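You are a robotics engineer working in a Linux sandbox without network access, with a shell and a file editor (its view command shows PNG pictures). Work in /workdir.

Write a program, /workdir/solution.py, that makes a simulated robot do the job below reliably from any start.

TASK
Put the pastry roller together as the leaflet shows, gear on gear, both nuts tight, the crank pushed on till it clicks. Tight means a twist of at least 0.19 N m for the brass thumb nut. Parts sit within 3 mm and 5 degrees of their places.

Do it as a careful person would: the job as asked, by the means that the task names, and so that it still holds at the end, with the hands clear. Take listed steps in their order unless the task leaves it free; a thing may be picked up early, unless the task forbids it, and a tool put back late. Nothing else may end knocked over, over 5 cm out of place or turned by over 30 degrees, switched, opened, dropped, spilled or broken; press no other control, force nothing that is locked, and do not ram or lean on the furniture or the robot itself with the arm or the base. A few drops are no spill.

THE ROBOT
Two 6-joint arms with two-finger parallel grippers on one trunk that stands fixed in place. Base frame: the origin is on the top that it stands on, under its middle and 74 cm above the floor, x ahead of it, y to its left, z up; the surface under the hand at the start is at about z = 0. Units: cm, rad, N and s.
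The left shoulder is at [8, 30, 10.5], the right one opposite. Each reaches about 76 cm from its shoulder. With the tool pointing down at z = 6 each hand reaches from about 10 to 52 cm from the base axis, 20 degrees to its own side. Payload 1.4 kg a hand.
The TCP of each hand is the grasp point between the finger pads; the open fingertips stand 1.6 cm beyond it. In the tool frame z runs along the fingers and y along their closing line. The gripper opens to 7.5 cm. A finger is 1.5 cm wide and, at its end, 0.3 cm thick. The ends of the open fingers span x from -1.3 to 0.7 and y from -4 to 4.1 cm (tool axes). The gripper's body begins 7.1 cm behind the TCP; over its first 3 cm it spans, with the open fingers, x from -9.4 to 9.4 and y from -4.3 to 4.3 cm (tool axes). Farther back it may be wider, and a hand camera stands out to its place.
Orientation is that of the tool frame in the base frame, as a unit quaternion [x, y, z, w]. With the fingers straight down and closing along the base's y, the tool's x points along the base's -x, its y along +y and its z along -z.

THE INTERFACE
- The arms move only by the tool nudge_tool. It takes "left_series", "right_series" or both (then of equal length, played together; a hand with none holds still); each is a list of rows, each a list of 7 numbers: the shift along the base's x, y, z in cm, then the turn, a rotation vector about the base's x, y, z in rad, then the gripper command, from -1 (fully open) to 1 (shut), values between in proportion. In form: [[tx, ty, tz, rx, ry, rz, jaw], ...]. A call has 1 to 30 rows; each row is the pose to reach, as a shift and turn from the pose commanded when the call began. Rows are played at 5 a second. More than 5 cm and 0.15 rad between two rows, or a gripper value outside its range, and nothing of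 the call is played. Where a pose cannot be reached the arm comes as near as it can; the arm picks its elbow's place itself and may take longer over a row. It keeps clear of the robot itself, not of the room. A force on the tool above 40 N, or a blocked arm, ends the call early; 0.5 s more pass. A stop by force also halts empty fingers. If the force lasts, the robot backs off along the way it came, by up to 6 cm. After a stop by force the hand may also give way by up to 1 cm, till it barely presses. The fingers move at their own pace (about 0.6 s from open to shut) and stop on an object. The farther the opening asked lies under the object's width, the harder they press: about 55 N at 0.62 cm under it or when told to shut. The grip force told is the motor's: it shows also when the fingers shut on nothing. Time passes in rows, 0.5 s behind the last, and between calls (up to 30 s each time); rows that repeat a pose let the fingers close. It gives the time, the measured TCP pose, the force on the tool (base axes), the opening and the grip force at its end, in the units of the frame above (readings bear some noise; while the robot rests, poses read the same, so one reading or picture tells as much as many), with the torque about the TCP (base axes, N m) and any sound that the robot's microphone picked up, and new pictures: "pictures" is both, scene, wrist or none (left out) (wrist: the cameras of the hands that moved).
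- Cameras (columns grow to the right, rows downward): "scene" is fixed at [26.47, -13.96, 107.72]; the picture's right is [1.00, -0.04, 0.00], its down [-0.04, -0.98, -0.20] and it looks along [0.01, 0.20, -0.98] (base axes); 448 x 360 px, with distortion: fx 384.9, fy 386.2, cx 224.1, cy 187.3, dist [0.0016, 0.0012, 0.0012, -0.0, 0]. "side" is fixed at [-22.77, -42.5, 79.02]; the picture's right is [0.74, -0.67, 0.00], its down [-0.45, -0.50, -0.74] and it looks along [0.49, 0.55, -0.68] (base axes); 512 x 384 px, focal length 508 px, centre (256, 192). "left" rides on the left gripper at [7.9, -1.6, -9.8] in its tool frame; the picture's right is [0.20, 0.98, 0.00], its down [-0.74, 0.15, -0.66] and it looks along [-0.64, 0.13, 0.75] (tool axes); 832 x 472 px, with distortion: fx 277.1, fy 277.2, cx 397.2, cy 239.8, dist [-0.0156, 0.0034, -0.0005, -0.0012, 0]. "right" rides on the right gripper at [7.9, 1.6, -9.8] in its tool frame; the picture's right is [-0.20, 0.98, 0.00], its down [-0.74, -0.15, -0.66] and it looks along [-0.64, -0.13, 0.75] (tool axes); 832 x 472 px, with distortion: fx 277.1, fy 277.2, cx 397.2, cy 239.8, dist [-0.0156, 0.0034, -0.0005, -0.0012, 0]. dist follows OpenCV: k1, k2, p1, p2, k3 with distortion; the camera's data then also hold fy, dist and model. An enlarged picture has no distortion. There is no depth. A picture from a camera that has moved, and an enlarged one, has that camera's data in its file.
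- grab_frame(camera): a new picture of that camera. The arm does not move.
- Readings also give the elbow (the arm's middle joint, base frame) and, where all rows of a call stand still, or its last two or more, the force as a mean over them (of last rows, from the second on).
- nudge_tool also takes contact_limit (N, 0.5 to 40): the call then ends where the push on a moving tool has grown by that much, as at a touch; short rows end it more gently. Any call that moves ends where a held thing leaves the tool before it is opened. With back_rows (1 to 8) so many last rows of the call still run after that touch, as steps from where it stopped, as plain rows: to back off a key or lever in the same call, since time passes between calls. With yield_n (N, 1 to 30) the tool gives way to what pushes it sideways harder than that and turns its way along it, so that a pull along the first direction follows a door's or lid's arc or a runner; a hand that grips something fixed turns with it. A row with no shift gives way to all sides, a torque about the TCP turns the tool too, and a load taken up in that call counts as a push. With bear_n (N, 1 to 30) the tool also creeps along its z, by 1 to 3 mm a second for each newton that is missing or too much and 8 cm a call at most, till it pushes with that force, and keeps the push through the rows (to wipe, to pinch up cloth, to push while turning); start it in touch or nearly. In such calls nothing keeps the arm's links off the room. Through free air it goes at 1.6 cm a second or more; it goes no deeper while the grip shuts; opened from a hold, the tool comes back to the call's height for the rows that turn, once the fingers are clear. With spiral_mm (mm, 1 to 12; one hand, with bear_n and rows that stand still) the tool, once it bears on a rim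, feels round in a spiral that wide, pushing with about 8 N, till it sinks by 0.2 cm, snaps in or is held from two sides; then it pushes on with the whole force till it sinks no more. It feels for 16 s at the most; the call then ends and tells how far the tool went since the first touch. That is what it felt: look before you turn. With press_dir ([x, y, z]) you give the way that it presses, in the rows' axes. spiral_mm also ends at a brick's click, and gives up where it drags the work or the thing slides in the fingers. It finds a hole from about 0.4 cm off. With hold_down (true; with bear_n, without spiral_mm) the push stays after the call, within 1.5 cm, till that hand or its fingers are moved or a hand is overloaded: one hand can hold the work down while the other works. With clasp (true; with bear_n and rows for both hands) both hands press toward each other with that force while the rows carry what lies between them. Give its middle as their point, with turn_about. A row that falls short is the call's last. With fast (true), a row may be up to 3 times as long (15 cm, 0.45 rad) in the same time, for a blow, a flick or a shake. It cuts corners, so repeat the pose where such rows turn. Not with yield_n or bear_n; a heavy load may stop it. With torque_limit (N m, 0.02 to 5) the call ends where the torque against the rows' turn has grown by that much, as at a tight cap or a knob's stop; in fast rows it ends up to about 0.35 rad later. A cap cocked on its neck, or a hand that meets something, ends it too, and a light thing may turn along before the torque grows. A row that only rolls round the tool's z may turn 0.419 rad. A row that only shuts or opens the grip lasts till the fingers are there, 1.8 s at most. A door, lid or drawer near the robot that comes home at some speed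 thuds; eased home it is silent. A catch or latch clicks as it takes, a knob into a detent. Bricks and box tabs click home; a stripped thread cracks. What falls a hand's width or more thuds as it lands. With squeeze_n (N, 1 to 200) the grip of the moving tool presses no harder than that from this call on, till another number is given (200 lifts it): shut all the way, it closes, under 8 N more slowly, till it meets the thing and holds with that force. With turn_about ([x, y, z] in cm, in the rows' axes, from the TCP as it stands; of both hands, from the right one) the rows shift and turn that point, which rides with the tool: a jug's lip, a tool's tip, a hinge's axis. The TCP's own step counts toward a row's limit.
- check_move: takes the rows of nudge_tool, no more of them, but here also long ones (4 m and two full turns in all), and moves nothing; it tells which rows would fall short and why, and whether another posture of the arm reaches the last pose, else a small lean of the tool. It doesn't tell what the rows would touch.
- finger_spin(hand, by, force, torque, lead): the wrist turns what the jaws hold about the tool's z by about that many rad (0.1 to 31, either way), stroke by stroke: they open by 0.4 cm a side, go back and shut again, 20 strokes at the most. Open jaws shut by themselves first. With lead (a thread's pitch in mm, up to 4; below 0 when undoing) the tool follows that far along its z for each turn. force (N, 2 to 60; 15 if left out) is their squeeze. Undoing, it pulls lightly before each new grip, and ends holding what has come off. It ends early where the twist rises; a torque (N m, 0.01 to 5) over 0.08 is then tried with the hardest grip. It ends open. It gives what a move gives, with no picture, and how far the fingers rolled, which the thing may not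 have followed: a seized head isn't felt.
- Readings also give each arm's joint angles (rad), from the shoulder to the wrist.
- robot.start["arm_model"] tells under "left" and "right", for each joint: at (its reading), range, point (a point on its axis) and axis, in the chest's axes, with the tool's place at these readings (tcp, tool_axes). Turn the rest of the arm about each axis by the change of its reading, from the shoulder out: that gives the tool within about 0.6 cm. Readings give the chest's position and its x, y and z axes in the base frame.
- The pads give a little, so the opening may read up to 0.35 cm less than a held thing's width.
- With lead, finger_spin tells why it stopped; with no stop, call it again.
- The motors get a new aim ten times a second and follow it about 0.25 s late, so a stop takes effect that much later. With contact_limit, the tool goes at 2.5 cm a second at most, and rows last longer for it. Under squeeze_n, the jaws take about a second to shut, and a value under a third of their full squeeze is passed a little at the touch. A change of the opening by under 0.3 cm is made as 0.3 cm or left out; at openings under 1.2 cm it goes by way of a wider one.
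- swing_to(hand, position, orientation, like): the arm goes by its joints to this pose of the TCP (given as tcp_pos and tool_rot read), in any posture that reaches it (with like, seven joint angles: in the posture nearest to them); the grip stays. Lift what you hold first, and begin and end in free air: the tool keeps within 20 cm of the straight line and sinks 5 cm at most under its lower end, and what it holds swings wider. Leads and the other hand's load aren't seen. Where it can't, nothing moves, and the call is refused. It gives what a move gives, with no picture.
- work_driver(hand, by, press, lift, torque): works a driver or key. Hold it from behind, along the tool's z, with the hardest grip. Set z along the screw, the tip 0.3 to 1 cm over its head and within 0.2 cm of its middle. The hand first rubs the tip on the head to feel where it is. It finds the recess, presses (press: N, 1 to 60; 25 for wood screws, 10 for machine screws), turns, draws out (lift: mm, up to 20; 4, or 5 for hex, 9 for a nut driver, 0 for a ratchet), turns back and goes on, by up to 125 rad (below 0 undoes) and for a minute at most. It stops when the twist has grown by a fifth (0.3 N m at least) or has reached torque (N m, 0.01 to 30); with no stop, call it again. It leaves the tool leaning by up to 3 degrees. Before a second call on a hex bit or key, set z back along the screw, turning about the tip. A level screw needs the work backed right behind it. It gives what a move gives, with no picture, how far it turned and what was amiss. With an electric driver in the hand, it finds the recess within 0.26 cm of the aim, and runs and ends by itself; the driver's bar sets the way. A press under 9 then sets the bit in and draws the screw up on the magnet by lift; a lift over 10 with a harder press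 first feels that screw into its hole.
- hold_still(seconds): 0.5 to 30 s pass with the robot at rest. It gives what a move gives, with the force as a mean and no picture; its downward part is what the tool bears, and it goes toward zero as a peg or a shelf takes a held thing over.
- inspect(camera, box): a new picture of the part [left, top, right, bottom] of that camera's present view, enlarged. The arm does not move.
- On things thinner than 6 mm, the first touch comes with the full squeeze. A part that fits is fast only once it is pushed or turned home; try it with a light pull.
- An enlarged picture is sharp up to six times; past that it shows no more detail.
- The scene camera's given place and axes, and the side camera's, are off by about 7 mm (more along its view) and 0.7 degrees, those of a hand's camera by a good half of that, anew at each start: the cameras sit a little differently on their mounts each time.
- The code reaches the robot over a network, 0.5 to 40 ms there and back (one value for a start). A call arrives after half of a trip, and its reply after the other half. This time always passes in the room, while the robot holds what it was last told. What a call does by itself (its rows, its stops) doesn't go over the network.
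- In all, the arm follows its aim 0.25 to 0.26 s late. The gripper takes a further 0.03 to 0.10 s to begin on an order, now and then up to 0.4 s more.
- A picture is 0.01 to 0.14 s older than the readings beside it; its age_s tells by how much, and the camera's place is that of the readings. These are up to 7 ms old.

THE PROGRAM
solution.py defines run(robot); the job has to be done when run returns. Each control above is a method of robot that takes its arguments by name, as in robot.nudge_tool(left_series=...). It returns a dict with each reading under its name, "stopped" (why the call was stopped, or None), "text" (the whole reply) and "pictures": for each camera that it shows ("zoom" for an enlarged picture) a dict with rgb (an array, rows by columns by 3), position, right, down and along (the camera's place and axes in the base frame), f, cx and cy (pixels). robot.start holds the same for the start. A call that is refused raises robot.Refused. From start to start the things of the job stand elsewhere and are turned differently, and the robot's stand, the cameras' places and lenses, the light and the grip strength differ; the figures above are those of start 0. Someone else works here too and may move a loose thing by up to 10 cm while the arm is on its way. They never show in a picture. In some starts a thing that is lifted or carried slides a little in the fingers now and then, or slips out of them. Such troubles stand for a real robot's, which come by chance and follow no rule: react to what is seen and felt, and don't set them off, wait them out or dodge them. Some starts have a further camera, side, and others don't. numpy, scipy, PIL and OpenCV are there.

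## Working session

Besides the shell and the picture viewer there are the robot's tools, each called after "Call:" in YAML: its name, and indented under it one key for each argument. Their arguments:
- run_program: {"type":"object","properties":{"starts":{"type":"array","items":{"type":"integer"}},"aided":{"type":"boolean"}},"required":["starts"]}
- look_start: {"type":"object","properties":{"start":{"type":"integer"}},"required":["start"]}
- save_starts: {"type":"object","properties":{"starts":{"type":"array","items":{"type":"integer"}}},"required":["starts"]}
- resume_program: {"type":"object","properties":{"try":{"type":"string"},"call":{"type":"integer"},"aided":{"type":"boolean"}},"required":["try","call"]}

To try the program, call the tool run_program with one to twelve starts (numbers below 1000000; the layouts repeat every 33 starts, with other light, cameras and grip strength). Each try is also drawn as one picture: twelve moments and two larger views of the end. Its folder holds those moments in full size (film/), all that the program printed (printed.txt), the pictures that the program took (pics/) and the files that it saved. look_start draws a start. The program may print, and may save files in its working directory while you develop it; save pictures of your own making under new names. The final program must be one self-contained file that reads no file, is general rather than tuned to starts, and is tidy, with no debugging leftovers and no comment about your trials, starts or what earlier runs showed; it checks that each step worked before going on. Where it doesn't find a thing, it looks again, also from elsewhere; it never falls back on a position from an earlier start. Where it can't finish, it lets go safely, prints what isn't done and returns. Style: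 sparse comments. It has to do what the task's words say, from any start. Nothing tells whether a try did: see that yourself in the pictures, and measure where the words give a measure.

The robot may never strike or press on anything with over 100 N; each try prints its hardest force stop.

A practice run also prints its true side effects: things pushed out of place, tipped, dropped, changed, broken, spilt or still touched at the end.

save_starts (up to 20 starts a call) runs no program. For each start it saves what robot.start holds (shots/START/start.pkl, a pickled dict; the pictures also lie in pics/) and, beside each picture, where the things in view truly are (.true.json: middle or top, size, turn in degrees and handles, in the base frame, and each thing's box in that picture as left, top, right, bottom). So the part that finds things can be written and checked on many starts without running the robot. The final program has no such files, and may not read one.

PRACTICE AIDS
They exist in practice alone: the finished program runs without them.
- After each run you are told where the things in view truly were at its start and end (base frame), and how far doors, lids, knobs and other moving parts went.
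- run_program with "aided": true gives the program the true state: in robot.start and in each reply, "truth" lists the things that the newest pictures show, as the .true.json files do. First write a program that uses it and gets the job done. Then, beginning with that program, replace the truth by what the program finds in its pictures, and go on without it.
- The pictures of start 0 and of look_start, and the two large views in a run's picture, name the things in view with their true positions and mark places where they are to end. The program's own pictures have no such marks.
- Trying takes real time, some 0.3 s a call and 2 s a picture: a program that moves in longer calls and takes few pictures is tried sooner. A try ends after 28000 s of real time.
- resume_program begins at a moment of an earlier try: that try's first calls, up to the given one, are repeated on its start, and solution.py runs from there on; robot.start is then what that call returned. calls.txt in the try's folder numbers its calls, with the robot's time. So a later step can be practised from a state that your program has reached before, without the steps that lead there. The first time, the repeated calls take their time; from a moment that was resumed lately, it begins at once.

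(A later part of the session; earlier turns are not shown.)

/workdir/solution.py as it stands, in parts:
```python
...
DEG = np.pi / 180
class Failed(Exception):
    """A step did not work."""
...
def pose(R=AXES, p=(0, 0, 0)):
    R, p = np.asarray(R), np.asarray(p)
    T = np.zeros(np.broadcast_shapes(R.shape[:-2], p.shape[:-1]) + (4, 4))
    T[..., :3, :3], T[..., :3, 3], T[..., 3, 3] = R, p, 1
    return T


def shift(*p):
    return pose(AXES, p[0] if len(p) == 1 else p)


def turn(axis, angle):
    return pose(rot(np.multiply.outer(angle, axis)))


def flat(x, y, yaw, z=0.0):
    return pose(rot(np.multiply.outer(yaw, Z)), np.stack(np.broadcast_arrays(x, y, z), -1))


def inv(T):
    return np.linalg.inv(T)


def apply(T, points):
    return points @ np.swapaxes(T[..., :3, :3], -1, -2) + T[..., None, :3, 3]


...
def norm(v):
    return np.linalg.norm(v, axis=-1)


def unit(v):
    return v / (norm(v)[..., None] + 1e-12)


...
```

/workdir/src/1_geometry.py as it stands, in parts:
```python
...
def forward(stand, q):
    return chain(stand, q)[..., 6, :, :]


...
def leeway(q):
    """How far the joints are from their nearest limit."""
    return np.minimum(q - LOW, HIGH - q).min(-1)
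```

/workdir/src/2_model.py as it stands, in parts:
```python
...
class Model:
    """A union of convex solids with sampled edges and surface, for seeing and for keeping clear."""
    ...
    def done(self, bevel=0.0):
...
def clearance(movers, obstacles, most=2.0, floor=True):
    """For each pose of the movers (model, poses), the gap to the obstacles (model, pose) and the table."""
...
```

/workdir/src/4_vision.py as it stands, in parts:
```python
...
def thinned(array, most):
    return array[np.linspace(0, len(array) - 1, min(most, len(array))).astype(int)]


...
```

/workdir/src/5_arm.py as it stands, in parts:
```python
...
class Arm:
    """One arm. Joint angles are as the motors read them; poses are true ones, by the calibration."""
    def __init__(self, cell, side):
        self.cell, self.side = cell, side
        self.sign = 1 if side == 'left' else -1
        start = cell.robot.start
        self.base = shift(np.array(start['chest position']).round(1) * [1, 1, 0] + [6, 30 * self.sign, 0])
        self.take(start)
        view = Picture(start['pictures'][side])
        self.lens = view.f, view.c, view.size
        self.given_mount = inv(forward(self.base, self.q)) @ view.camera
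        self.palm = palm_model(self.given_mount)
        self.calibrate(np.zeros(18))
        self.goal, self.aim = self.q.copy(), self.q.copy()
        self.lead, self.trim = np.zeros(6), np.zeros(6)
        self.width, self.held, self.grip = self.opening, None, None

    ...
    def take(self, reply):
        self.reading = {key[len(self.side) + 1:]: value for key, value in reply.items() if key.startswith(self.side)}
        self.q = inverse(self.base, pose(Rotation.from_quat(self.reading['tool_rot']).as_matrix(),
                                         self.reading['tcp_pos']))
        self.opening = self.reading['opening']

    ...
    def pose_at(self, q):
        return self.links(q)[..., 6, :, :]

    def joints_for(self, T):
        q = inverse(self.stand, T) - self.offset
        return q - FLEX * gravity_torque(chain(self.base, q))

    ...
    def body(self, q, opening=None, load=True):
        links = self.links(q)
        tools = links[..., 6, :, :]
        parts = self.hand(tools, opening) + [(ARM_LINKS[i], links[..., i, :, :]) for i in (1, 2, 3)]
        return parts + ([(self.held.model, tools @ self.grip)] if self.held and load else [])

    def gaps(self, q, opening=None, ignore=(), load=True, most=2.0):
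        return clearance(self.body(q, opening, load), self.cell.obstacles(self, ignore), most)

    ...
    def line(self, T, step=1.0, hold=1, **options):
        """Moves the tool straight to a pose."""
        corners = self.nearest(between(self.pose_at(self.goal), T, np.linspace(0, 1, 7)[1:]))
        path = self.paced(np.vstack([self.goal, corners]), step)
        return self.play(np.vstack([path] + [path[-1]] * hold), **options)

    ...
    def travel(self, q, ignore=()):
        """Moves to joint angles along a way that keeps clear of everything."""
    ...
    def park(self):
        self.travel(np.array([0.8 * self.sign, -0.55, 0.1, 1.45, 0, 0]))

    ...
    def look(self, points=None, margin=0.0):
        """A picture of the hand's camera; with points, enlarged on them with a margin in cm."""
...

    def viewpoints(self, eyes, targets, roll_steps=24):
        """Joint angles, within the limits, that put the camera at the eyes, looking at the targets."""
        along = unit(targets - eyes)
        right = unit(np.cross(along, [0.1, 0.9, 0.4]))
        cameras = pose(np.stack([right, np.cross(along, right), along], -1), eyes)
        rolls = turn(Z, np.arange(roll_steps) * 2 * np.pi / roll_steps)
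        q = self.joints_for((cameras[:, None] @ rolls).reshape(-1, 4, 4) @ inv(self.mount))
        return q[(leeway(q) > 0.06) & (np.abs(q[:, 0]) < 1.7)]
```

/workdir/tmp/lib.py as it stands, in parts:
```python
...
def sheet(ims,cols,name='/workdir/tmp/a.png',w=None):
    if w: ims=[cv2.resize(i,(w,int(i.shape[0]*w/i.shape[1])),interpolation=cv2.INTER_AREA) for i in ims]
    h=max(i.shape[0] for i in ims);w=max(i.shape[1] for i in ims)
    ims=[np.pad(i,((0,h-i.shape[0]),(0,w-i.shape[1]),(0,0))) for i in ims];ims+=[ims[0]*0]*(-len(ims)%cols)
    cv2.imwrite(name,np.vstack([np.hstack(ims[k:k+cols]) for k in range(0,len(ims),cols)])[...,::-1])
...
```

View /workdir/tmp/a.png

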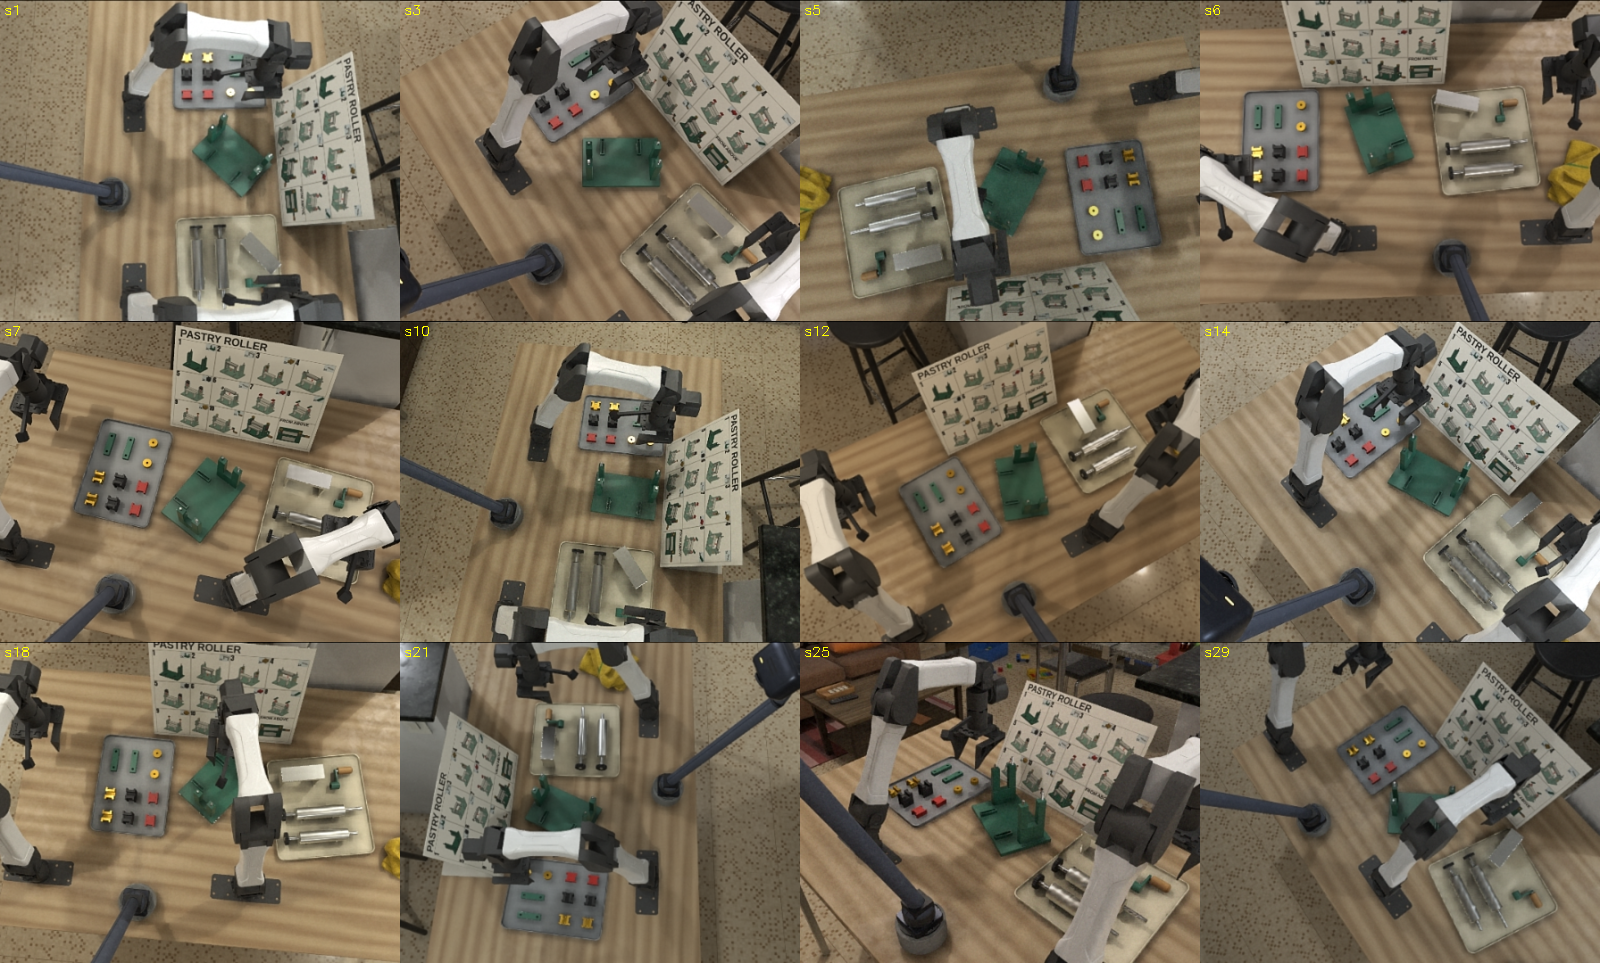

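```bash
cd /workdir && python - <<'E'
s=open('src/5_arm.py').read()
s=s[:s.index("    def viewpoints(")]+'''    def viewpoints(self, target, eyes):
        """Joint angles, clear of everything, that put the camera at the eyes, looking at the target."""
        along = unit(target - eyes)
        right = unit(np.cross(along, [0.1, 0.9, 0.4]))
        cameras = pose(np.stack([right, np.cross(along, right), along], -1), eyes)
        q = self.joints_for((cameras[:, None] @ turn(Z, np.arange(24) * 15 * DEG)).reshape(-1, 4, 4) @ inv(self.mount))
        q = thinned(q[(leeway(q) > 0.06) & (np.abs(q[:, 0]) < 1.6)], 150)
        return q[self.gaps(q, most=3) >= 3] if len(q) else q

    def face(self, target, eye, scatter=2.0):
        """Brings the camera near an eye point, looking at the target."""
        random = np.random.default_rng(0)
        for width in (scatter, 2 * scatter, 4 * scatter):
            q = self.viewpoints(np.array(target, float), eye + random.normal(0, width, (60, 3)))
            if len(q):
                away = norm((self.pose_at(q) @ self.mount)[:, :3, 3] - eye)
                return self.travel(q[np.argmin(away + 2 * norm(q - self.goal))])
        raise Failed(f'no view for the {self.side} camera')
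'''
open('src/5_arm.py','w').write(s)
E
cat > tmp/dev_survey.py <<'E'

import pickle
class Cell:
    def __init__(self, robot):
        self.robot, self.log = robot, []
        self.arms = [Arm(self, 'left'), Arm(self, 'right')]
        self.fixed = []
    def call(self, name, **kw):
        reply = getattr(self.robot, name)(**kw)
        if 'left_tcp_pos' in reply:
            for a in self.arms: a.take(reply)
        for k, p in reply.get('pictures', {}).items():
            self.last = p
        return reply
    def obstacles(self, arm, ignore=()):
        other = self.arms[arm is self.arms[0]]
        return self.fixed + other.body(other.q)

def run(robot):
    c = Cell(robot); out = []
    def snap(a, tag, *args):
        a.look(*args); out.append(dict(side=a.side, tag=tag, q=a.q, opening=a.opening, data=c.last))
    truth = robot.start['truth']
    t = [t for t in (truth if isinstance(truth, list) else truth['things']) if 'frame' in t['name']][0]
    W = flat(*t['centre'][:2], t['yaw'] * DEG)
    for a in c.arms:
        a.line(shift(-3, 0, 0) @ shift(0, 0, 11) @ a.tool if 0 else shift(0, 0, 11) @ a.tool, 2.5)
    c.fixed = [(Model(2).box((15, 70), (-70, 70), (0, 16)).done(), np.eye(4)), (Model(2).box((50, 70), (-70, 70), (0, 28)).done(), np.eye(4))]
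    for a in c.arms: a.park()
    for a in c.arms:
        s = np.array([1, a.sign, 1.])
        for eye, target in (((22, 44, 40), (32, 52, 0)), ((25, 28, 40), (33, 32, 0)), ((26, 12, 40), (33, 4, 0))):
            a.face(target * s, eye * s)
            snap(a, 'over')
        snap(a, 'fingers', apply(a.tool, np.array([[0, -4, 1.6], [0, 4, 1.6], [0, -5, -3], [0, 5, -3]])), 1.2)
        random = np.random.default_rng(0)
        centre = W[:3, 3] + 6 * Z
        eyes = centre + unit(random.normal(size=(400, 3)) * [1, 1, 0.3] + [0, 0, 1.1]) * random.uniform(23, 34, (400, 1))
        q = a.viewpoints(centre, eyes)
        chosen = [o['q'] for o in out if o['side'] == a.side]
        n = len(chosen)
        for _ in range(6):
            chosen.append(q[np.argmax(norm(q[:, None] - np.array(chosen)).min(1))])
        todo = chosen[n:]
        print(a.side, len(q), np.round(todo, 2))
        while todo:
            a.travel(todo.pop(int(np.argmin(norm(np.array(todo) - a.goal)))))
            snap(a, 'cal', apply(W, FRAME.points), 2.5)
        a.park()
    r = c.call('grab_frame', camera='scene')
    pickle.dump(dict(pics=out, start={k: v for k, v in robot.start.items()}, scene=r['pictures']['scene'], q=[a.q for a in c.arms]), open('data.pkl', 'wb'))
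    print('time', r.get('time'))
E
cat src/[1-5]_*.py tmp/dev_survey.py > solution.py
```

```text
(no output)
```

Call:
run_program:
  starts: [0,18]
  aided: true

```text
start 0: the program ran to its end; ended at 83 s after 51 calls; force stops 0; side effects: none; picture: runs/009_start0/film.png
truly, at the start (base frame, cm): dough roller frame middle [37.4, 11.5, 7.8], turned -179.0 degrees; brass bearing middle [24.0, 43.4, 1.3], turned -90.0 degrees; brass bearing middle [30.8, 43.4, 1.3], turned -90.0 degrees; spacer block middle [24.0, 37.0, 2.3], turned -90.0 degrees; spacer block middle [30.8, 37.0, 2.3], turned -90.0 degrees; pressure block middle [24.0, 30.6, 1.1], turned -90.0 degrees; pressure block middle [30.8, 30.6, 1.1], turned -90.0 degrees; long-axle roller middle [30.3, -18.1, 2.3], turned 172.0 degrees; short-axle roller middle [23.5, -15.9, 2.3], turned 171.0 degrees; feed table middle [41.5, -14.1, 4.2], turned -98.0 degrees; cheek cap middle [41.5, 43.6, 1.0], turned -90.0 degrees; cheek cap middle [41.5, 37.8, 1.0], turned -90.0 degrees; crank middle [38.8, -26.9, 1.5], turned -8.0 degrees; brass thumb nut middle [38.0, 31.0, 1.2], turned -90.0 degrees; brass thumb nut middle [44.5, 31.0, 1.2], turned -90.0 degrees; grey tray middle [34.5, 37.0, 0.6], turned -90.0 degrees
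truly, at the end (base frame, cm): dough roller frame middle [37.4, 11.5, 7.8], turned -179.0 degrees; brass bearing middle [24.0, 43.4, 1.3], turned -90.0 degrees; brass bearing middle [30.8, 43.4, 1.3], turned -90.0 degrees; spacer block middle [24.0, 37.0, 2.3], turned -90.0 degrees; spacer block middle [30.8, 37.0, 2.3], turned -90.0 degrees; pressure block middle [24.0, 30.6, 1.1], turned -90.0 degrees; pressure block middle [30.8, 30.6, 1.1], turned -90.0 degrees; long-axle roller middle [30.3, -18.1, 2.3], turned 172.0 degrees; short-axle roller middle [23.5, -15.9, 2.3], turned 171.0 degrees; feed table middle [41.5, -14.1, 4.2], turned -98.0 degrees; cheek cap middle [41.5, 43.6, 1.0], turned -90.0 degrees; cheek cap middle [41.5, 37.8, 1.0], turned -90.0 degrees; crank middle [38.8, -26.9, 1.5], turned -8.0 degrees; brass thumb nut middle [38.0, 31.0, 1.2], turned -90.0 degrees; brass thumb nut middle [44.5, 31.0, 1.2], turned -90.0 degrees; yellow t-shirt middle [21.2, -50.0, 2.2], its own corners (two of the hem, then the upper outer ends) [[16.1, -52.3, 0.3], [21.6, -49.4, 0.2], [24.4, -56.2, 0.1], [16.8, -38.5, 0.2]], the middle of its top edge [25.7, -46.5, 0.2], 22% lying open
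left 1 [[-1.11 -0.03  0.21  1.4   0.91  1.34]
 [-1.11 -0.03  0.21  1.4   0.91  1.34]
 [-1.11 -0.03  0.21  1.4   0.91  1.34]
 [-1.11 -0.03  0.21  1.4   0.91  1.34]
 [-1.11 -0.03  0.21  1.4   0.91  1.34]
 [-1.11 -0.03  0.21  1.4   0.91  1.34]]
right 1 [[ 1.27  0.39 -0.3   1.09 -0.86 -1.99]
 [ 1.27  0.39 -0.3   1.09 -0.86 -1.99]
 [ 1.27  0.39 -0.3   1.09 -0.86 -1.99]
 [ 1.27  0.39 -0.3   1.09 -0.86 -1.99]
 [ 1.27  0.39 -0.3   1.09 -0.86 -1.99]
 [ 1.27  0.39 -0.3   1.09 -0.86 -1.99]]
time None

start 18: the program crashed; ended at 0 s after 1 calls; force stops 0; side effects: none; picture: runs/009_start18/film.png
truly, at the start (base frame, cm): dough roller frame middle [36.2, -20.1, 7.8], turned 141.0 degrees; brass bearing middle [23.4, 12.0, 1.3], turned -91.0 degrees; brass bearing middle [30.2, 11.9, 1.3], turned -91.0 degrees; spacer block middle [23.3, 5.6, 2.3], turned -91.0 degrees; spacer block middle [30.1, 5.5, 2.3], turned -91.0 degrees; pressure block middle [23.2, -0.8, 1.1], turned -91.0 degrees; pressure block middle [30.0, -0.9, 1.1], turned -91.0 degrees; long-axle roller middle [29.8, -50.4, 2.3], turned -170.0 degrees; short-axle roller middle [22.7, -50.4, 2.3], turned -171.0 degrees; feed table middle [39.2, -43.2, 4.2], turned -80.0 degrees; cheek cap middle [40.9, 11.9, 1.0], turned -91.0 degrees; cheek cap middle [40.8, 6.1, 1.0], turned -91.0 degrees; crank middle [40.6, -56.1, 1.5], turned 10.0 degrees; brass thumb nut middle [37.2, -0.6, 1.2], turned -91.0 degrees; brass thumb nut middle [43.7, -0.7, 1.2], turned -91.0 degrees; roller leaflet middle [60.0, -20.0, 13.3], turned -90.0 degrees
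truly, at the end (base frame, cm): dough roller frame middle [36.2, -20.1, 7.8], turned 141.0 degrees; brass bearing middle [23.4, 12.0, 1.3], turned -91.0 degrees; brass bearing middle [30.2, 11.9, 1.3], turned -91.0 degrees; spacer block middle [23.3, 5.6, 2.3], turned -91.0 degrees; spacer block middle [30.1, 5.5, 2.3], turned -91.0 degrees; pressure block middle [23.2, -0.8, 1.1], turned -91.0 degrees; pressure block middle [30.0, -0.9, 1.1], turned -91.0 degrees; long-axle roller middle [29.8, -50.4, 2.3], turned -170.0 degrees; short-axle roller middle [22.7, -50.4, 2.3], turned -171.0 degrees; feed table middle [39.2, -43.2, 4.2], turned -80.0 degrees; cheek cap middle [40.9, 11.9, 1.0], turned -91.0 degrees; cheek cap middle [40.8, 6.1, 1.0], turned -91.0 degrees; crank middle [40.6, -56.1, 1.5], turned 10.0 degrees; brass thumb nut middle [37.2, -0.6, 1.2], turned -91.0 degrees; brass thumb nut middle [43.7, -0.7, 1.2], turned -91.0 degrees; roller leaflet middle [60.0, -20.0, 13.3], turned -90.0 degrees
Traceback (most recent call last):
  File "solution.py", line 798, in run
    a.line(shift(-3, 0, 0) @ shift(0, 0, 11) @ a.tool if 0 else shift(0, 0, 11) @ a.tool, 2.5)
    ~~~~~~^^^^^^^^^^^^^^^^^^^^^^^^^^^^^^^^^^^^^^^^^^^^^^^^^^^^^^^^^^^^^^^^^^^^^^^^^^^^^^^^^^^^
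  File "solution.py", line 695, in line
    return self.play(np.vstack([path] + [path[-1]] * hold), **options)
           ~~~~~~~~~^^^^^^^^^^^^^^^^^^^^^^^^^^^^^^^^^^^^^^^^^^^^^^^^^^
  File "solution.py", line 671, in play
    reply = self.cell.call('nudge_tool', **{self.side + '_series': rows.tolist()}, **options)
  File "solution.py", line 780, in call
    reply = getattr(self.robot, name)(**kw)
Refused: -1.0026666666666668 is not a number from -1 to 1
```

```bash
cd /workdir && sed -i 's/self.width, self.held, self.grip = self.opening, None, None/self.width, self.held, self.grip = min(self.opening, 7.5), None, None/' src/5_arm.py && sed -i 's/box((15, 70), (-70, 70), (0, 16)).done(), np.eye(4)),/box((15, 70), (-70, 70), (0, 8)).done(), np.eye(4)), (Model(1).rod((0,0,0),(0,0,16),13).done(), W),/' tmp/dev_survey.py && cat > tmp/t5.py <<'E'
exec(open('/workdir/tmp/lib.py').read())
exec(open('/workdir/tmp/dev_survey.py').read())
class R: pass
R.start=pickle.load(open('shots/0/start.pkl','rb'))
c=Cell(R)
for xy in((37.4,11.5),(25,15),(36,-20),(25,-24),(30,22)):
  W=flat(*xy,0.)
  c.fixed = [(Model(2).box((15, 70), (-70, 70), (0, 8)).done(), np.eye(4)), (Model(1).rod((0,0,0),(0,0,16),13).done(), W),(Model(2).box((50, 70), (-70, 70), (0, 28)).done(), np.eye(4))]
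  for a in c.arms: a.q=np.array([0.8 * a.sign, -0.55, 0.1, 1.45, 0, 0])
  for a in c.arms:
    random = np.random.default_rng(0)
    centre = W[:3, 3] + 6 * Z
    eyes = centre + unit(random.normal(size=(600, 3)) * [1, 1, 0.3] + [0, 0, 0.9]) * random.uniform(24, 38, (600, 1))
    t=time.time();q = a.viewpoints(centre, eyes);print(xy,a.side,len(q),q.min(0),q.max(0),time.time()-t)
E
python tmp/t5.py
```

```text
(37.4, 11.5) left 14 [-1.4   -0.739  0.123  0.899 -0.841 -1.907] [-0.008 -0.202  0.915  1.461  1.141  1.853] 0.09672093391418457
(37.4, 11.5) right 24 [ 0.365 -0.524 -0.793 -0.087 -0.894 -1.95 ] [1.413 0.595 1.01  1.459 0.941 1.841] 0.07837748527526855
(25, 15) left 5 [-1.348 -0.921  0.376  1.285 -0.972 -1.765] [ 0.367 -0.643  0.762  1.424  0.771  1.987] 0.07277297973632812
(25, 15) right 29 [ 0.644 -0.589 -0.515 -0.087 -0.737 -1.968] [1.599 0.364 0.978 1.448 0.9   1.804] 0.07479429244995117
(36, -20) left 27 [-1.594 -0.238 -0.752 -0.341 -0.937 -1.964] [-0.676  0.699  0.927  1.402  1.081  1.997] 0.07843136787414551
(36, -20) right 16 [-0.202 -1.122  0.081  0.867 -0.566 -1.862] [ 1.216 -0.014  0.824  1.468  0.566  1.995] 0.07575583457946777
(25, -24) left 26 [-1.559 -0.253 -0.583 -0.145 -0.777 -1.987] [-0.848  0.465  0.827  1.476  0.752  1.973] 0.07891440391540527Traceback (most recent call last):
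  File "/workdir/tmp/t5.py", line 14, in <module>
    t=time.time();q = a.viewpoints(centre, eyes);print(xy,a.side,len(q),q.min(0),q.max(0),time.time()-t)
                                                                        ~~~~~^^^
    return umr_minimum(a, axis, None, out, keepdims, initial, where)
ValueError: zero-size array to reduction operation minimum which has no identity
```

```bash
cd /workdir && python - <<'E'
s=open('src/5_arm.py').read()
s=s[:s.index("    def viewpoints(")]+'''    def viewpoints(self, target, near, far):
        """Joint angles, clear of everything, from which the camera sees a point; the steepest view first."""
        rays = target - self.eyes[:, :3, 3]
        own = np.einsum('nij,ni->nj', self.eyes[:, :3, :3], unit(rays))
        good = (norm(own - [0, -0.2, 1]) < 0.3) & (norm(rays) > near) & (norm(rays) < far) & (unit(rays)[:, 2] < -0.45)
        q = thinned(self.postures[good][np.argsort(unit(rays)[good, 2])], 300)
        q = q[self.gaps(q, most=3) >= 3] if len(q) else q
        if not len(q):
            raise Failed(f'no view for the {self.side} camera')
        return q
'''
s=s.replace('''        self.goal, self.aim = self.q.copy(), self.q.copy()
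''','''        self.postures = np.random.default_rng(0).uniform([-1.6, -1, -1, 0, -1.1, -1.95], [1.6, 1, 1, 1.45, 1.1, 1.95],
                                                         (80000, 6))
        self.eyes = forward(self.base, self.postures) @ self.given_mount
        self.goal, self.aim = self.q.copy(), self.q.copy()
''')
open('src/5_arm.py','w').write(s)
E
cat > tmp/t5.py <<'E'
exec(open('/workdir/tmp/lib.py').read())
exec(open('/workdir/tmp/dev_survey.py').read())
class R: pass
R.start=pickle.load(open('shots/0/start.pkl','rb'))
t=time.time();c=Cell(R);print(time.time()-t)
for xy in((37.4,11.5),(25,15),(36,-20),(25,-24),(30,22)):
  W=flat(*xy,0.)
  c.fixed = [(Model(2).box((15, 70), (-70, 70), (0, 8)).done(), np.eye(4)), (Model(1).rod((0,0,0),(0,0,16),13).done(), W),(Model(2).box((50, 70), (-70, 70), (0, 28)).done(), np.eye(4))]
  for a in c.arms: a.q=np.array([0.8 * a.sign, -0.55, 0.1, 1.45, 0, 0])
  for a in c.arms:
    centre = W[:3, 3] + 6 * Z
    t=time.time();q = a.viewpoints(centre, 24,40);print(xy,a.side,len(q),q.min(0),q.max(0),time.time()-t)
c.fixed = [(Model(2).box((15, 70), (-70, 70), (0, 16)).done(), np.eye(4)),(Model(2).box((50, 70), (-70, 70), (0, 28)).done(), np.eye(4))]
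for a in c.arms:
  for y in(52,30,8):
    q=a.viewpoints(np.array([32,y*a.sign,0.]),36,48);print(y,len(q),q[0],(a.pose_at(q[0])@a.mount)[:3,3],(a.pose_at(q[0])@a.mount)[:3,0])
E
python tmp/t5.py
```

```text
0.3265571594238281
(37.4, 11.5) left 112 [-1.562 -0.988 -0.223  0.786 -1.063 -1.95 ] [0.669 0.184 0.935 1.448 1.084 1.943] 0.0664224624633789
(37.4, 11.5) right 99 [ 0.307 -0.601 -0.943  0.127 -1.098 -1.937] [1.575 0.615 0.916 1.418 1.061 1.948] 0.04938149452209473
(25, 15) left 16 [-1.212 -0.944  0.258  1.186 -0.924 -1.927] [ 0.533 -0.342  0.548  1.442  0.527  1.916] 0.035336971282958984
(25, 15) right 117 [ 0.352 -0.911 -0.683  0.131 -0.934 -1.934] [1.596 0.518 0.957 1.447 1.065 1.936] 0.044886112213134766
(36, -20) left 54 [-1.552 -0.32  -1.     0.085 -1.097 -1.895] [-0.43   0.609  0.774  1.419  1.083  1.938] 0.039432525634765625
(36, -20) right 85 [-0.723 -0.991 -0.09   0.897 -1.022 -1.932] [1.389 0.204 0.827 1.449 1.086 1.889] 0.0550689697265625
(25, -24) left 64 [-1.576 -0.534 -0.849  0.    -1.097 -1.948] [-0.575  0.557  0.938  1.385  0.826  1.946] 0.03847241401672363Traceback (most recent call last):
  File "/workdir/tmp/t5.py", line 12, in <module>
    t=time.time();q = a.viewpoints(centre, 24,40);print(xy,a.side,len(q),q.min(0),q.max(0),time.time()-t)
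                      ~~~~~~~~~~~~^^^^^^^^^^^^^^^
  File "/workdir/src/5_arm.py", line 192, in viewpoints
    raise Failed(f'no view for the {self.side} camera')
Failed: no view for the right camera
```

```bash
cd /workdir && python - <<'E'
s=open('src/5_arm.py').read()
s=s.replace('''        good = (norm(own - [0, -0.2, 1]) < 0.3) & (norm(rays) > near) & (norm(rays) < far) & (unit(rays)[:, 2] < -0.45)
''','''        across, down = np.abs(own[:, 0]), own[:, 1]
        good = (own[:, 2] > 0.78) & (np.abs(down) < 0.42) & ((down < -0.05) | (across > 0.45))
        good &= (norm(rays) > near) & (norm(rays) < far) & (unit(rays)[:, 2] < -0.45)
''')
s=s.replace("uniform([-1.6, -1, -1, 0, -1.1, -1.95], [1.6, 1, 1, 1.45, 1.1, 1.95],","uniform([-1.6, -1, -1, 0.3, -1.1, -1.95], [1.6, 0.8, 1, 1.45, 1.1, 1.95],")
open('src/5_arm.py','w').write(s)
E
python tmp/t5.py
```

```text
0.316303014755249
(37.4, 11.5) left 133 [-1.533 -0.994 -0.612  0.34  -1.09  -1.933] [1.122 0.394 0.946 1.449 1.071 1.943] 0.07458233833312988
(37.4, 11.5) right 141 [ 0.201 -0.598 -0.962  0.323 -1.099 -1.944] [1.594 0.658 0.916 1.44  1.077 1.936] 0.0552515983581543
(25, 15) left 98 [-1.595 -0.998 -0.246  0.375 -1.071 -1.94 ] [1.069 0.123 0.831 1.44  1.06  1.946] 0.05524849891662598
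(25, 15) right 147 [ 0.444 -0.787 -0.859  0.302 -1.098 -1.934] [1.598 0.63  0.931 1.436 1.075 1.934] 0.05465579032897949
(36, -20) left 124 [-1.582 -0.229 -0.991  0.308 -1.082 -1.939] [-0.386  0.679  0.567  1.444  1.074  1.938] 0.05749821662902832
(36, -20) right 101 [-1.343 -0.954 -0.292  0.499 -1.083 -1.873] [1.51  0.28  0.837 1.45  1.007 1.949] 0.05475735664367676
(25, -24) left 126 [-1.595 -0.44  -0.946  0.3   -1.092 -1.932] [-0.501  0.735  0.764  1.446  1.082  1.904] 0.06065988540649414Traceback (most recent call last):
  File "/workdir/tmp/t5.py", line 12, in <module>
    t=time.time();q = a.viewpoints(centre, 24,40);print(xy,a.side,len(q),q.min(0),q.max(0),time.time()-t)
                      ~~~~~~~~~~~~^^^^^^^^^^^^^^^
  File "/workdir/src/5_arm.py", line 194, in viewpoints
    raise Failed(f'no view for the {self.side} camera')
Failed: no view for the right camera
```

```bash
cd /workdir && cat > tmp/t6.py <<'E'
exec(open('/workdir/tmp/lib.py').read())
exec(open('/workdir/tmp/dev_survey.py').read())
class R: pass
R.start=pickle.load(open('shots/0/start.pkl','rb'))
c=Cell(R);a=c.arms[1];W=flat(25,-24,0.)
c.fixed = [(Model(2).box((15, 70), (-70, 70), (0, 8)).done(), np.eye(4)), (Model(1).rod((0,0,0),(0,0,16),13).done(), W),(Model(2).box((50, 70), (-70, 70), (0, 28)).done(), np.eye(4))]
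for b in c.arms: b.q=np.array([0.8 * b.sign, -0.55, 0.1, 1.45, 0, 0])
q=a.postures[:300]
for m,T in a.body(q): print([(clearance([(m,T)],[o],3)>=3).mean().round(2) for o in c.fixed])
E
python tmp/t6.py
```

```text
[np.float64(0.66), np.float64(0.66), np.float64(0.71)]
[np.float64(0.71), np.float64(0.71), np.float64(0.8)]
[np.float64(0.92), np.float64(0.04), np.float64(1.0)]
[np.float64(0.93), np.float64(0.92), np.float64(0.97)]
[np.float64(0.83), np.float64(0.83), np.float64(0.88)]
```

```bash
cd /workdir && sed -i 's/Model(1).rod((0,0,0),(0,0,16),13).done()/FRAME/' tmp/t5.py tmp/dev_survey.py && python tmp/t5.py | tail -9 && python - <<'E'
s=open('/workdir/tmp/dev_survey.py').read()
s=s.replace('''        for eye, target in (((22, 44, 40), (32, 52, 0)), ((25, 28, 40), (33, 32, 0)), ((26, 12, 40), (33, 4, 0))):
            a.face(target * s, eye * s)
''','''        for y in (52, 30, 8):
            q = a.viewpoints(np.array([33, y * a.sign, 0.]), 36, 46)[:12]
            a.travel(q[np.argmin(norm(q - a.goal))])
''')
s=s.replace('''        eyes = centre + unit(random.normal(size=(400, 3)) * [1, 1, 0.3] + [0, 0, 1.1]) * random.uniform(23, 34, (400, 1))
        q = a.viewpoints(centre, eyes)
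''','''        q = a.viewpoints(centre, 22, 36)
''')
s=s.replace("print(a.side, len(q), np.round(todo, 2))","print(a.side, len(q))")
open('/workdir/tmp/dev_survey.py','w').write(s)
E
cat src/[1-5]_*.py tmp/dev_survey.py > solution.py
```

```text
(25, -24) right 192 [-1.331 -0.993 -0.212  0.549 -1.075 -1.945] [1.499 0.329 0.954 1.45  1.098 1.939] 0.09767794609069824
(30, 22) left 176 [-1.589 -0.998 -0.117  0.428 -1.083 -1.925] [1.446 0.088 0.991 1.449 1.062 1.946] 0.0911715030670166
(30, 22) right 229 [ 0.539 -0.249 -0.99   0.307 -1.085 -1.887] [1.582 0.777 0.632 1.449 1.092 1.943] 0.061341285705566406
52 139 [ 1.219 -0.126  0.024  0.888 -0.513 -1.579] [29.124 52.294 40.713] [-0.095 -0.791 -0.604]
30 143 [ 0.494 -0.499  0.138  1.02  -0.286 -1.825] [31.06  28.786 44.63 ] [-0.379 -0.685 -0.622]
8 139 [-1.21  -0.052 -0.048  0.967  0.749  1.94 ] [29.053  6.963 43.632] [ 0.182 -0.822  0.539]
52 115 [-1.099 -0.242  0.043  0.822  0.365  1.928] [ 30.91  -51.129  45.37 ] [-0.143 -0.813  0.564]
30 130 [ 0.58  -0.346  0.232  1.107 -0.483 -1.742] [ 31.593 -30.07   37.559] [-0.716 -0.433 -0.548]
8 113 [ 0.439 -0.181  0.007  0.744  0.39   1.862] [28.787 -4.952 45.334] [ 0.767 -0.125  0.63 ]
```

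```bash
cd /workdir && python - <<'E'
s=open('/workdir/tmp/dev_survey.py').read()
s=s.replace('''36, 46)[:12]
            a.travel(q[np.argmin(norm(q - a.goal))])''','''36, 46)[:50]
            a.travel(q[np.argmin(norm(q - a.goal) + 15 * (a.pose_at(q) @ a.mount)[:, 2, 2])])''')
open('/workdir/tmp/dev_survey.py','w').write(s)
E
cat src/[1-5]_*.py tmp/dev_survey.py > solution.py
```

```text
(no output)
```

Call:
run_program:
  starts: [0,18,6,25]
  aided: true

```text
start 0: the program ran to its end; ended at 103 s after 51 calls; force stops 0; side effects: none; picture: runs/010_start0/film.png
truly, at the start (base frame, cm): dough roller frame middle [37.4, 11.5, 7.8], turned -179.0 degrees; brass bearing middle [24.0, 43.4, 1.3], turned -90.0 degrees; brass bearing middle [30.8, 43.4, 1.3], turned -90.0 degrees; spacer block middle [24.0, 37.0, 2.3], turned -90.0 degrees; spacer block middle [30.8, 37.0, 2.3], turned -90.0 degrees; pressure block middle [24.0, 30.6, 1.1], turned -90.0 degrees; pressure block middle [30.8, 30.6, 1.1], turned -90.0 degrees; long-axle roller middle [30.3, -18.1, 2.3], turned 172.0 degrees; short-axle roller middle [23.5, -15.9, 2.3], turned 171.0 degrees; feed table middle [41.5, -14.1, 4.2], turned -98.0 degrees; cheek cap middle [41.5, 43.6, 1.0], turned -90.0 degrees; cheek cap middle [41.5, 37.8, 1.0], turned -90.0 degrees; crank middle [38.8, -26.9, 1.5], turned -8.0 degrees; brass thumb nut middle [38.0, 31.0, 1.2], turned -90.0 degrees; brass thumb nut middle [44.5, 31.0, 1.2], turned -90.0 degrees; grey tray middle [34.5, 37.0, 0.6], turned -90.0 degrees
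truly, at the end (base frame, cm): dough roller frame middle [37.4, 11.5, 7.8], turned -179.0 degrees; brass bearing middle [24.0, 43.4, 1.3], turned -90.0 degrees; brass bearing middle [30.8, 43.4, 1.3], turned -90.0 degrees; spacer block middle [24.0, 37.0, 2.3], turned -90.0 degrees; spacer block middle [30.8, 37.0, 2.3], turned -90.0 degrees; pressure block middle [24.0, 30.6, 1.1], turned -90.0 degrees; pressure block middle [30.8, 30.6, 1.1], turned -90.0 degrees; long-axle roller middle [30.3, -18.1, 2.3], turned 172.0 degrees; short-axle roller middle [23.5, -15.9, 2.3], turned 171.0 degrees; feed table middle [41.5, -14.1, 4.2], turned -98.0 degrees; cheek cap middle [41.5, 43.6, 1.0], turned -90.0 degrees; cheek cap middle [41.5, 37.8, 1.0], turned -90.0 degrees; crank middle [38.8, -26.9, 1.5], turned -8.0 degrees; brass thumb nut middle [38.0, 31.0, 1.2], turned -90.0 degrees; brass thumb nut middle [44.5, 31.0, 1.2], turned -90.0 degrees; yellow t-shirt middle [21.2, -50.0, 2.2], its own corners (two of the hem, then the upper outer ends) [[16.1, -52.3, 0.3], [21.6, -49.4, 0.2], [24.4, -56.2, 0.1], [16.8, -38.5, 0.2]], the middle of its top edge [25.7, -46.5, 0.2], 22% lying open
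left 168
right 141
time None

start 18: the program ran to its end; ended at 102 s after 50 calls; force stops 0; side effects: none; picture: runs/010_start18/film.png
truly, at the start (base frame, cm): dough roller frame middle [36.2, -20.1, 7.8], turned 141.0 degrees; brass bearing middle [23.4, 12.0, 1.3], turned -91.0 degrees; brass bearing middle [30.2, 11.9, 1.3], turned -91.0 degrees; spacer block middle [23.3, 5.6, 2.3], turned -91.0 degrees; spacer block middle [30.1, 5.5, 2.3], turned -91.0 degrees; pressure block middle [23.2, -0.8, 1.1], turned -91.0 degrees; pressure block middle [30.0, -0.9, 1.1], turned -91.0 degrees; long-axle roller middle [29.8, -50.4, 2.3], turned -170.0 degrees; short-axle roller middle [22.7, -50.4, 2.3], turned -171.0 degrees; feed table middle [39.2, -43.2, 4.2], turned -80.0 degrees; cheek cap middle [40.9, 11.9, 1.0], turned -91.0 degrees; cheek cap middle [40.8, 6.1, 1.0], turned -91.0 degrees; crank middle [40.6, -56.1, 1.5], turned 10.0 degrees; brass thumb nut middle [37.2, -0.6, 1.2], turned -91.0 degrees; brass thumb nut middle [43.7, -0.7, 1.2], turned -91.0 degrees; roller leaflet middle [60.0, -20.0, 13.3], turned -90.0 degrees
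truly, at the end (base frame, cm): dough roller frame middle [36.2, -20.1, 7.8], turned 141.0 degrees; brass bearing middle [23.4, 12.0, 1.3], turned -91.0 degrees; brass bearing middle [30.2, 11.9, 1.3], turned -91.0 degrees; spacer block middle [23.3, 5.6, 2.3], turned -91.0 degrees; spacer block middle [30.1, 5.5, 2.3], turned -91.0 degrees; pressure block middle [23.2, -0.8, 1.1], turned -91.0 degrees; pressure block middle [30.0, -0.9, 1.1], turned -91.0 degrees; long-axle roller middle [29.8, -50.4, 2.3], turned -170.0 degrees; short-axle roller middle [22.7, -50.4, 2.3], turned -171.0 degrees; feed table middle [39.2, -43.2, 4.2], turned -80.0 degrees; cheek cap middle [40.9, 11.9, 1.0], turned -91.0 degrees; cheek cap middle [40.8, 6.1, 1.0], turned -91.0 degrees; crank middle [40.6, -56.1, 1.5], turned 10.0 degrees; brass thumb nut middle [37.2, -0.6, 1.2], turned -91.0 degrees; brass thumb nut middle [43.7, -0.7, 1.2], turned -91.0 degrees; cream tray middle [31.8, -50.0, 0.6], turned -80.0 degrees
left 131
right 165
time None

start 6: the program ran to its end; ended at 97 s after 47 calls; force stops 0; side effects: none; picture: runs/010_start6/film.png
truly, at the start (base frame, cm): dough roller frame middle [35.9, 18.8, 7.8], turned 19.0 degrees; brass bearing middle [24.0, 53.4, 1.3], turned -90.0 degrees; brass bearing middle [30.8, 53.4, 1.3], turned -90.0 degrees; spacer block middle [24.0, 47.0, 2.3], turned -90.0 degrees; spacer block middle [30.8, 47.0, 2.3], turned -90.0 degrees; pressure block middle [24.0, 40.6, 1.1], turned -90.0 degrees; pressure block middle [30.8, 40.6, 1.1], turned -90.0 degrees; long-axle roller middle [30.9, -11.9, 2.3], turned -176.0 degrees; short-axle roller middle [23.8, -11.2, 2.3], turned -175.0 degrees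; feed table middle [42.4, -3.3, 4.2], turned -104.0 degrees; cheek cap middle [41.5, 53.6, 1.0], turned -90.0 degrees; cheek cap middle [41.5, 47.8, 1.0], turned -90.0 degrees; crank middle [41.1, -18.6, 1.5], turned 4.0 degrees; brass thumb nut middle [38.0, 41.0, 1.2], turned -90.0 degrees; brass thumb nut middle [44.5, 41.0, 1.2], turned -90.0 degrees; cream tray middle [32.9, -11.7, 0.6], turned -86.0 degrees
truly, at the end (base frame, cm): dough roller frame middle [35.9, 18.8, 7.8], turned 19.0 degrees; brass bearing middle [24.0, 53.4, 1.3], turned -90.0 degrees; brass bearing middle [30.8, 53.4, 1.3], turned -90.0 degrees; spacer block middle [24.0, 47.0, 2.3], turned -90.0 degrees; spacer block middle [30.8, 47.0, 2.3], turned -90.0 degrees; pressure block middle [24.0, 40.6, 1.1], turned -90.0 degrees; pressure block middle [30.8, 40.6, 1.1], turned -90.0 degrees; long-axle roller middle [30.9, -11.9, 2.3], turned -176.0 degrees; short-axle roller middle [23.8, -11.2, 2.3], turned -175.0 degrees; feed table middle [42.4, -3.3, 4.2], turned -104.0 degrees; cheek cap middle [41.5, 53.6, 1.0], turned -90.0 degrees; cheek cap middle [41.5, 47.8, 1.0], turned -90.0 degrees; crank middle [41.1, -18.6, 1.5], turned 4.0 degrees; brass thumb nut middle [38.0, 41.0, 1.2], turned -90.0 degrees; brass thumb nut middle [44.5, 41.0, 1.2], turned -90.0 degrees; yellow t-shirt middle [21.2, -40.0, 2.2], its own corners (two of the hem, then the upper outer ends) [[16.1, -42.3, 0.3], [21.6, -39.4, 0.2], [24.4, -46.2, 0.1], [16.8, -28.5, 0.2]], the middle of its top edge [25.7, -36.5, 0.2], 22% lying open
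left 144
right 154
time None

start 25: the program ran to its end; ended at 102 s after 49 calls; force stops 0; side effects: none; picture: runs/010_start25/film.png
truly, at the start (base frame, cm): dough roller frame middle [37.1, 10.3, 7.8], turned -113.0 degrees; brass bearing middle [23.5, 44.0, 1.3], turned -92.0 degrees; brass bearing middle [30.3, 43.7, 1.3], turned -92.0 degrees; spacer block middle [23.3, 37.6, 2.3], turned -92.0 degrees; spacer block middle [30.1, 37.3, 2.3], turned -92.0 degrees; pressure block middle [23.0, 31.2, 1.1], turned -92.0 degrees; pressure block middle [29.8, 30.9, 1.1], turned -92.0 degrees; long-axle roller middle [32.5, -20.5, 2.3], turned 180.0 degrees; short-axle roller middle [25.5, -19.3, 2.3], turned 179.0 degrees; feed table middle [43.0, -15.0, 4.2], turned -90.0 degrees; cheek cap middle [41.0, 43.4, 1.0], turned -92.0 degrees; cheek cap middle [40.8, 37.7, 1.0], turned -92.0 degrees; crank middle [42.2, -28.0, 1.5], turned 0.0 degrees; brass thumb nut middle [37.0, 31.0, 1.2], turned -92.0 degrees; brass thumb nut middle [43.5, 30.7, 1.2], turned -92.0 degrees; grey tray middle [33.8, 37.2, 0.6], turned -92.0 degrees
truly, at the end (base frame, cm): dough roller frame middle [37.1, 10.3, 7.8], turned -113.0 degrees; brass bearing middle [23.5, 44.0, 1.3], turned -92.0 degrees; brass bearing middle [30.3, 43.7, 1.3], turned -92.0 degrees; spacer block middle [23.3, 37.6, 2.3], turned -92.0 degrees; spacer block middle [30.1, 37.3, 2.3], turned -92.0 degrees; pressure block middle [23.0, 31.2, 1.1], turned -92.0 degrees; pressure block middle [29.8, 30.9, 1.1], turned -92.0 degrees; long-axle roller middle [32.5, -20.5, 2.3], turned 180.0 degrees; short-axle roller middle [25.5, -19.3, 2.3], turned 179.0 degrees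; feed table middle [43.0, -15.0, 4.2], turned -90.0 degrees; cheek cap middle [41.0, 43.4, 1.0], turned -92.0 degrees; cheek cap middle [40.8, 37.7, 1.0], turned -92.0 degrees; crank middle [42.2, -28.0, 1.5], turned 0.0 degrees; brass thumb nut middle [37.0, 31.0, 1.2], turned -92.0 degrees; brass thumb nut middle [43.5, 30.7, 1.2], turned -92.0 degrees; yellow t-shirt middle [21.2, -50.0, 2.2], its own corners (two of the hem, then the upper outer ends) [[16.1, -52.3, 0.3], [21.6, -49.4, 0.2], [24.4, -56.2, 0.1], [16.8, -38.5, 0.2]], the middle of its top edge [25.7, -46.5, 0.2], 22% lying open
left 186
right 163
time None
```

```bash
cd /workdir && python - <<'E'
import json,glob,pickle
seen={}
for s in range(36):
    d={}
    for f in glob.glob(f'shots/{s}/pics/*.true.json'):
        for t in json.load(open(f))['things']:
            d[t['name']]=t
    print(s,[(n[:8],t['centre'][:2],t.get('size'),t.get('yaw')) for n,t in d.items() if any(k in n for k in('tray','leaflet'))], set(d)-{'dough roller frame','brass bearing','spacer block','pressure block','long-axle roller','short-axle roller','feed table','cheek cap','crank','brass thumb nut','grey tray','cream tray','roller leaflet'} or '') if s%3==0 else 0
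exec(open('/workdir/tmp/lib.py').read())
ims=[]
for s in(0,18):
    d=pickle.load(open(f'runs/010_start{s}/data.pkl','rb'))
    ims+=[np.array(p['data']['rgb']) for p in d['pics'] if p['tag']=='over']
sheet(ims,3,w=520)
E
```

```text
0 [('grey tra', [34.5, 37.0], [22.0, 30.0, 1.2], -90.0)] 
3 [('grey tra', [34.5, 37.0], [22.0, 30.0, 1.2], -90.0)] 
6 [('cream tr', [32.9, -11.7], [28.0, 30.0, 1.2], -86.0)] 
9 [('grey tra', [33.6, 37.1], [22.0, 30.0, 1.2], -94.0)] 
12 [] {'yellow t-shirt'}
15 [('roller l', [60.0, -20.0], [42.0, 19.3, 26.5], -90.0)] 
18 [('roller l', [60.0, -20.0], [42.0, 19.3, 26.5], -90.0)] 
21 [('grey tra', [33.6, 36.1], [22.0, 30.0, 1.2], -95.0)] 
24 [('grey tra', [34.5, 37.0], [22.0, 30.0, 1.2], -90.0)] 
27 [('cream tr', [31.2, -50.0], [28.0, 30.0, 1.2], -92.0)] 
30 [('grey tra', [34.5, 37.0], [22.0, 30.0, 1.2], -90.0)] 
33 [('grey tra', [34.5, 37.0], [22.0, 30.0, 1.2], -90.0)] 
```

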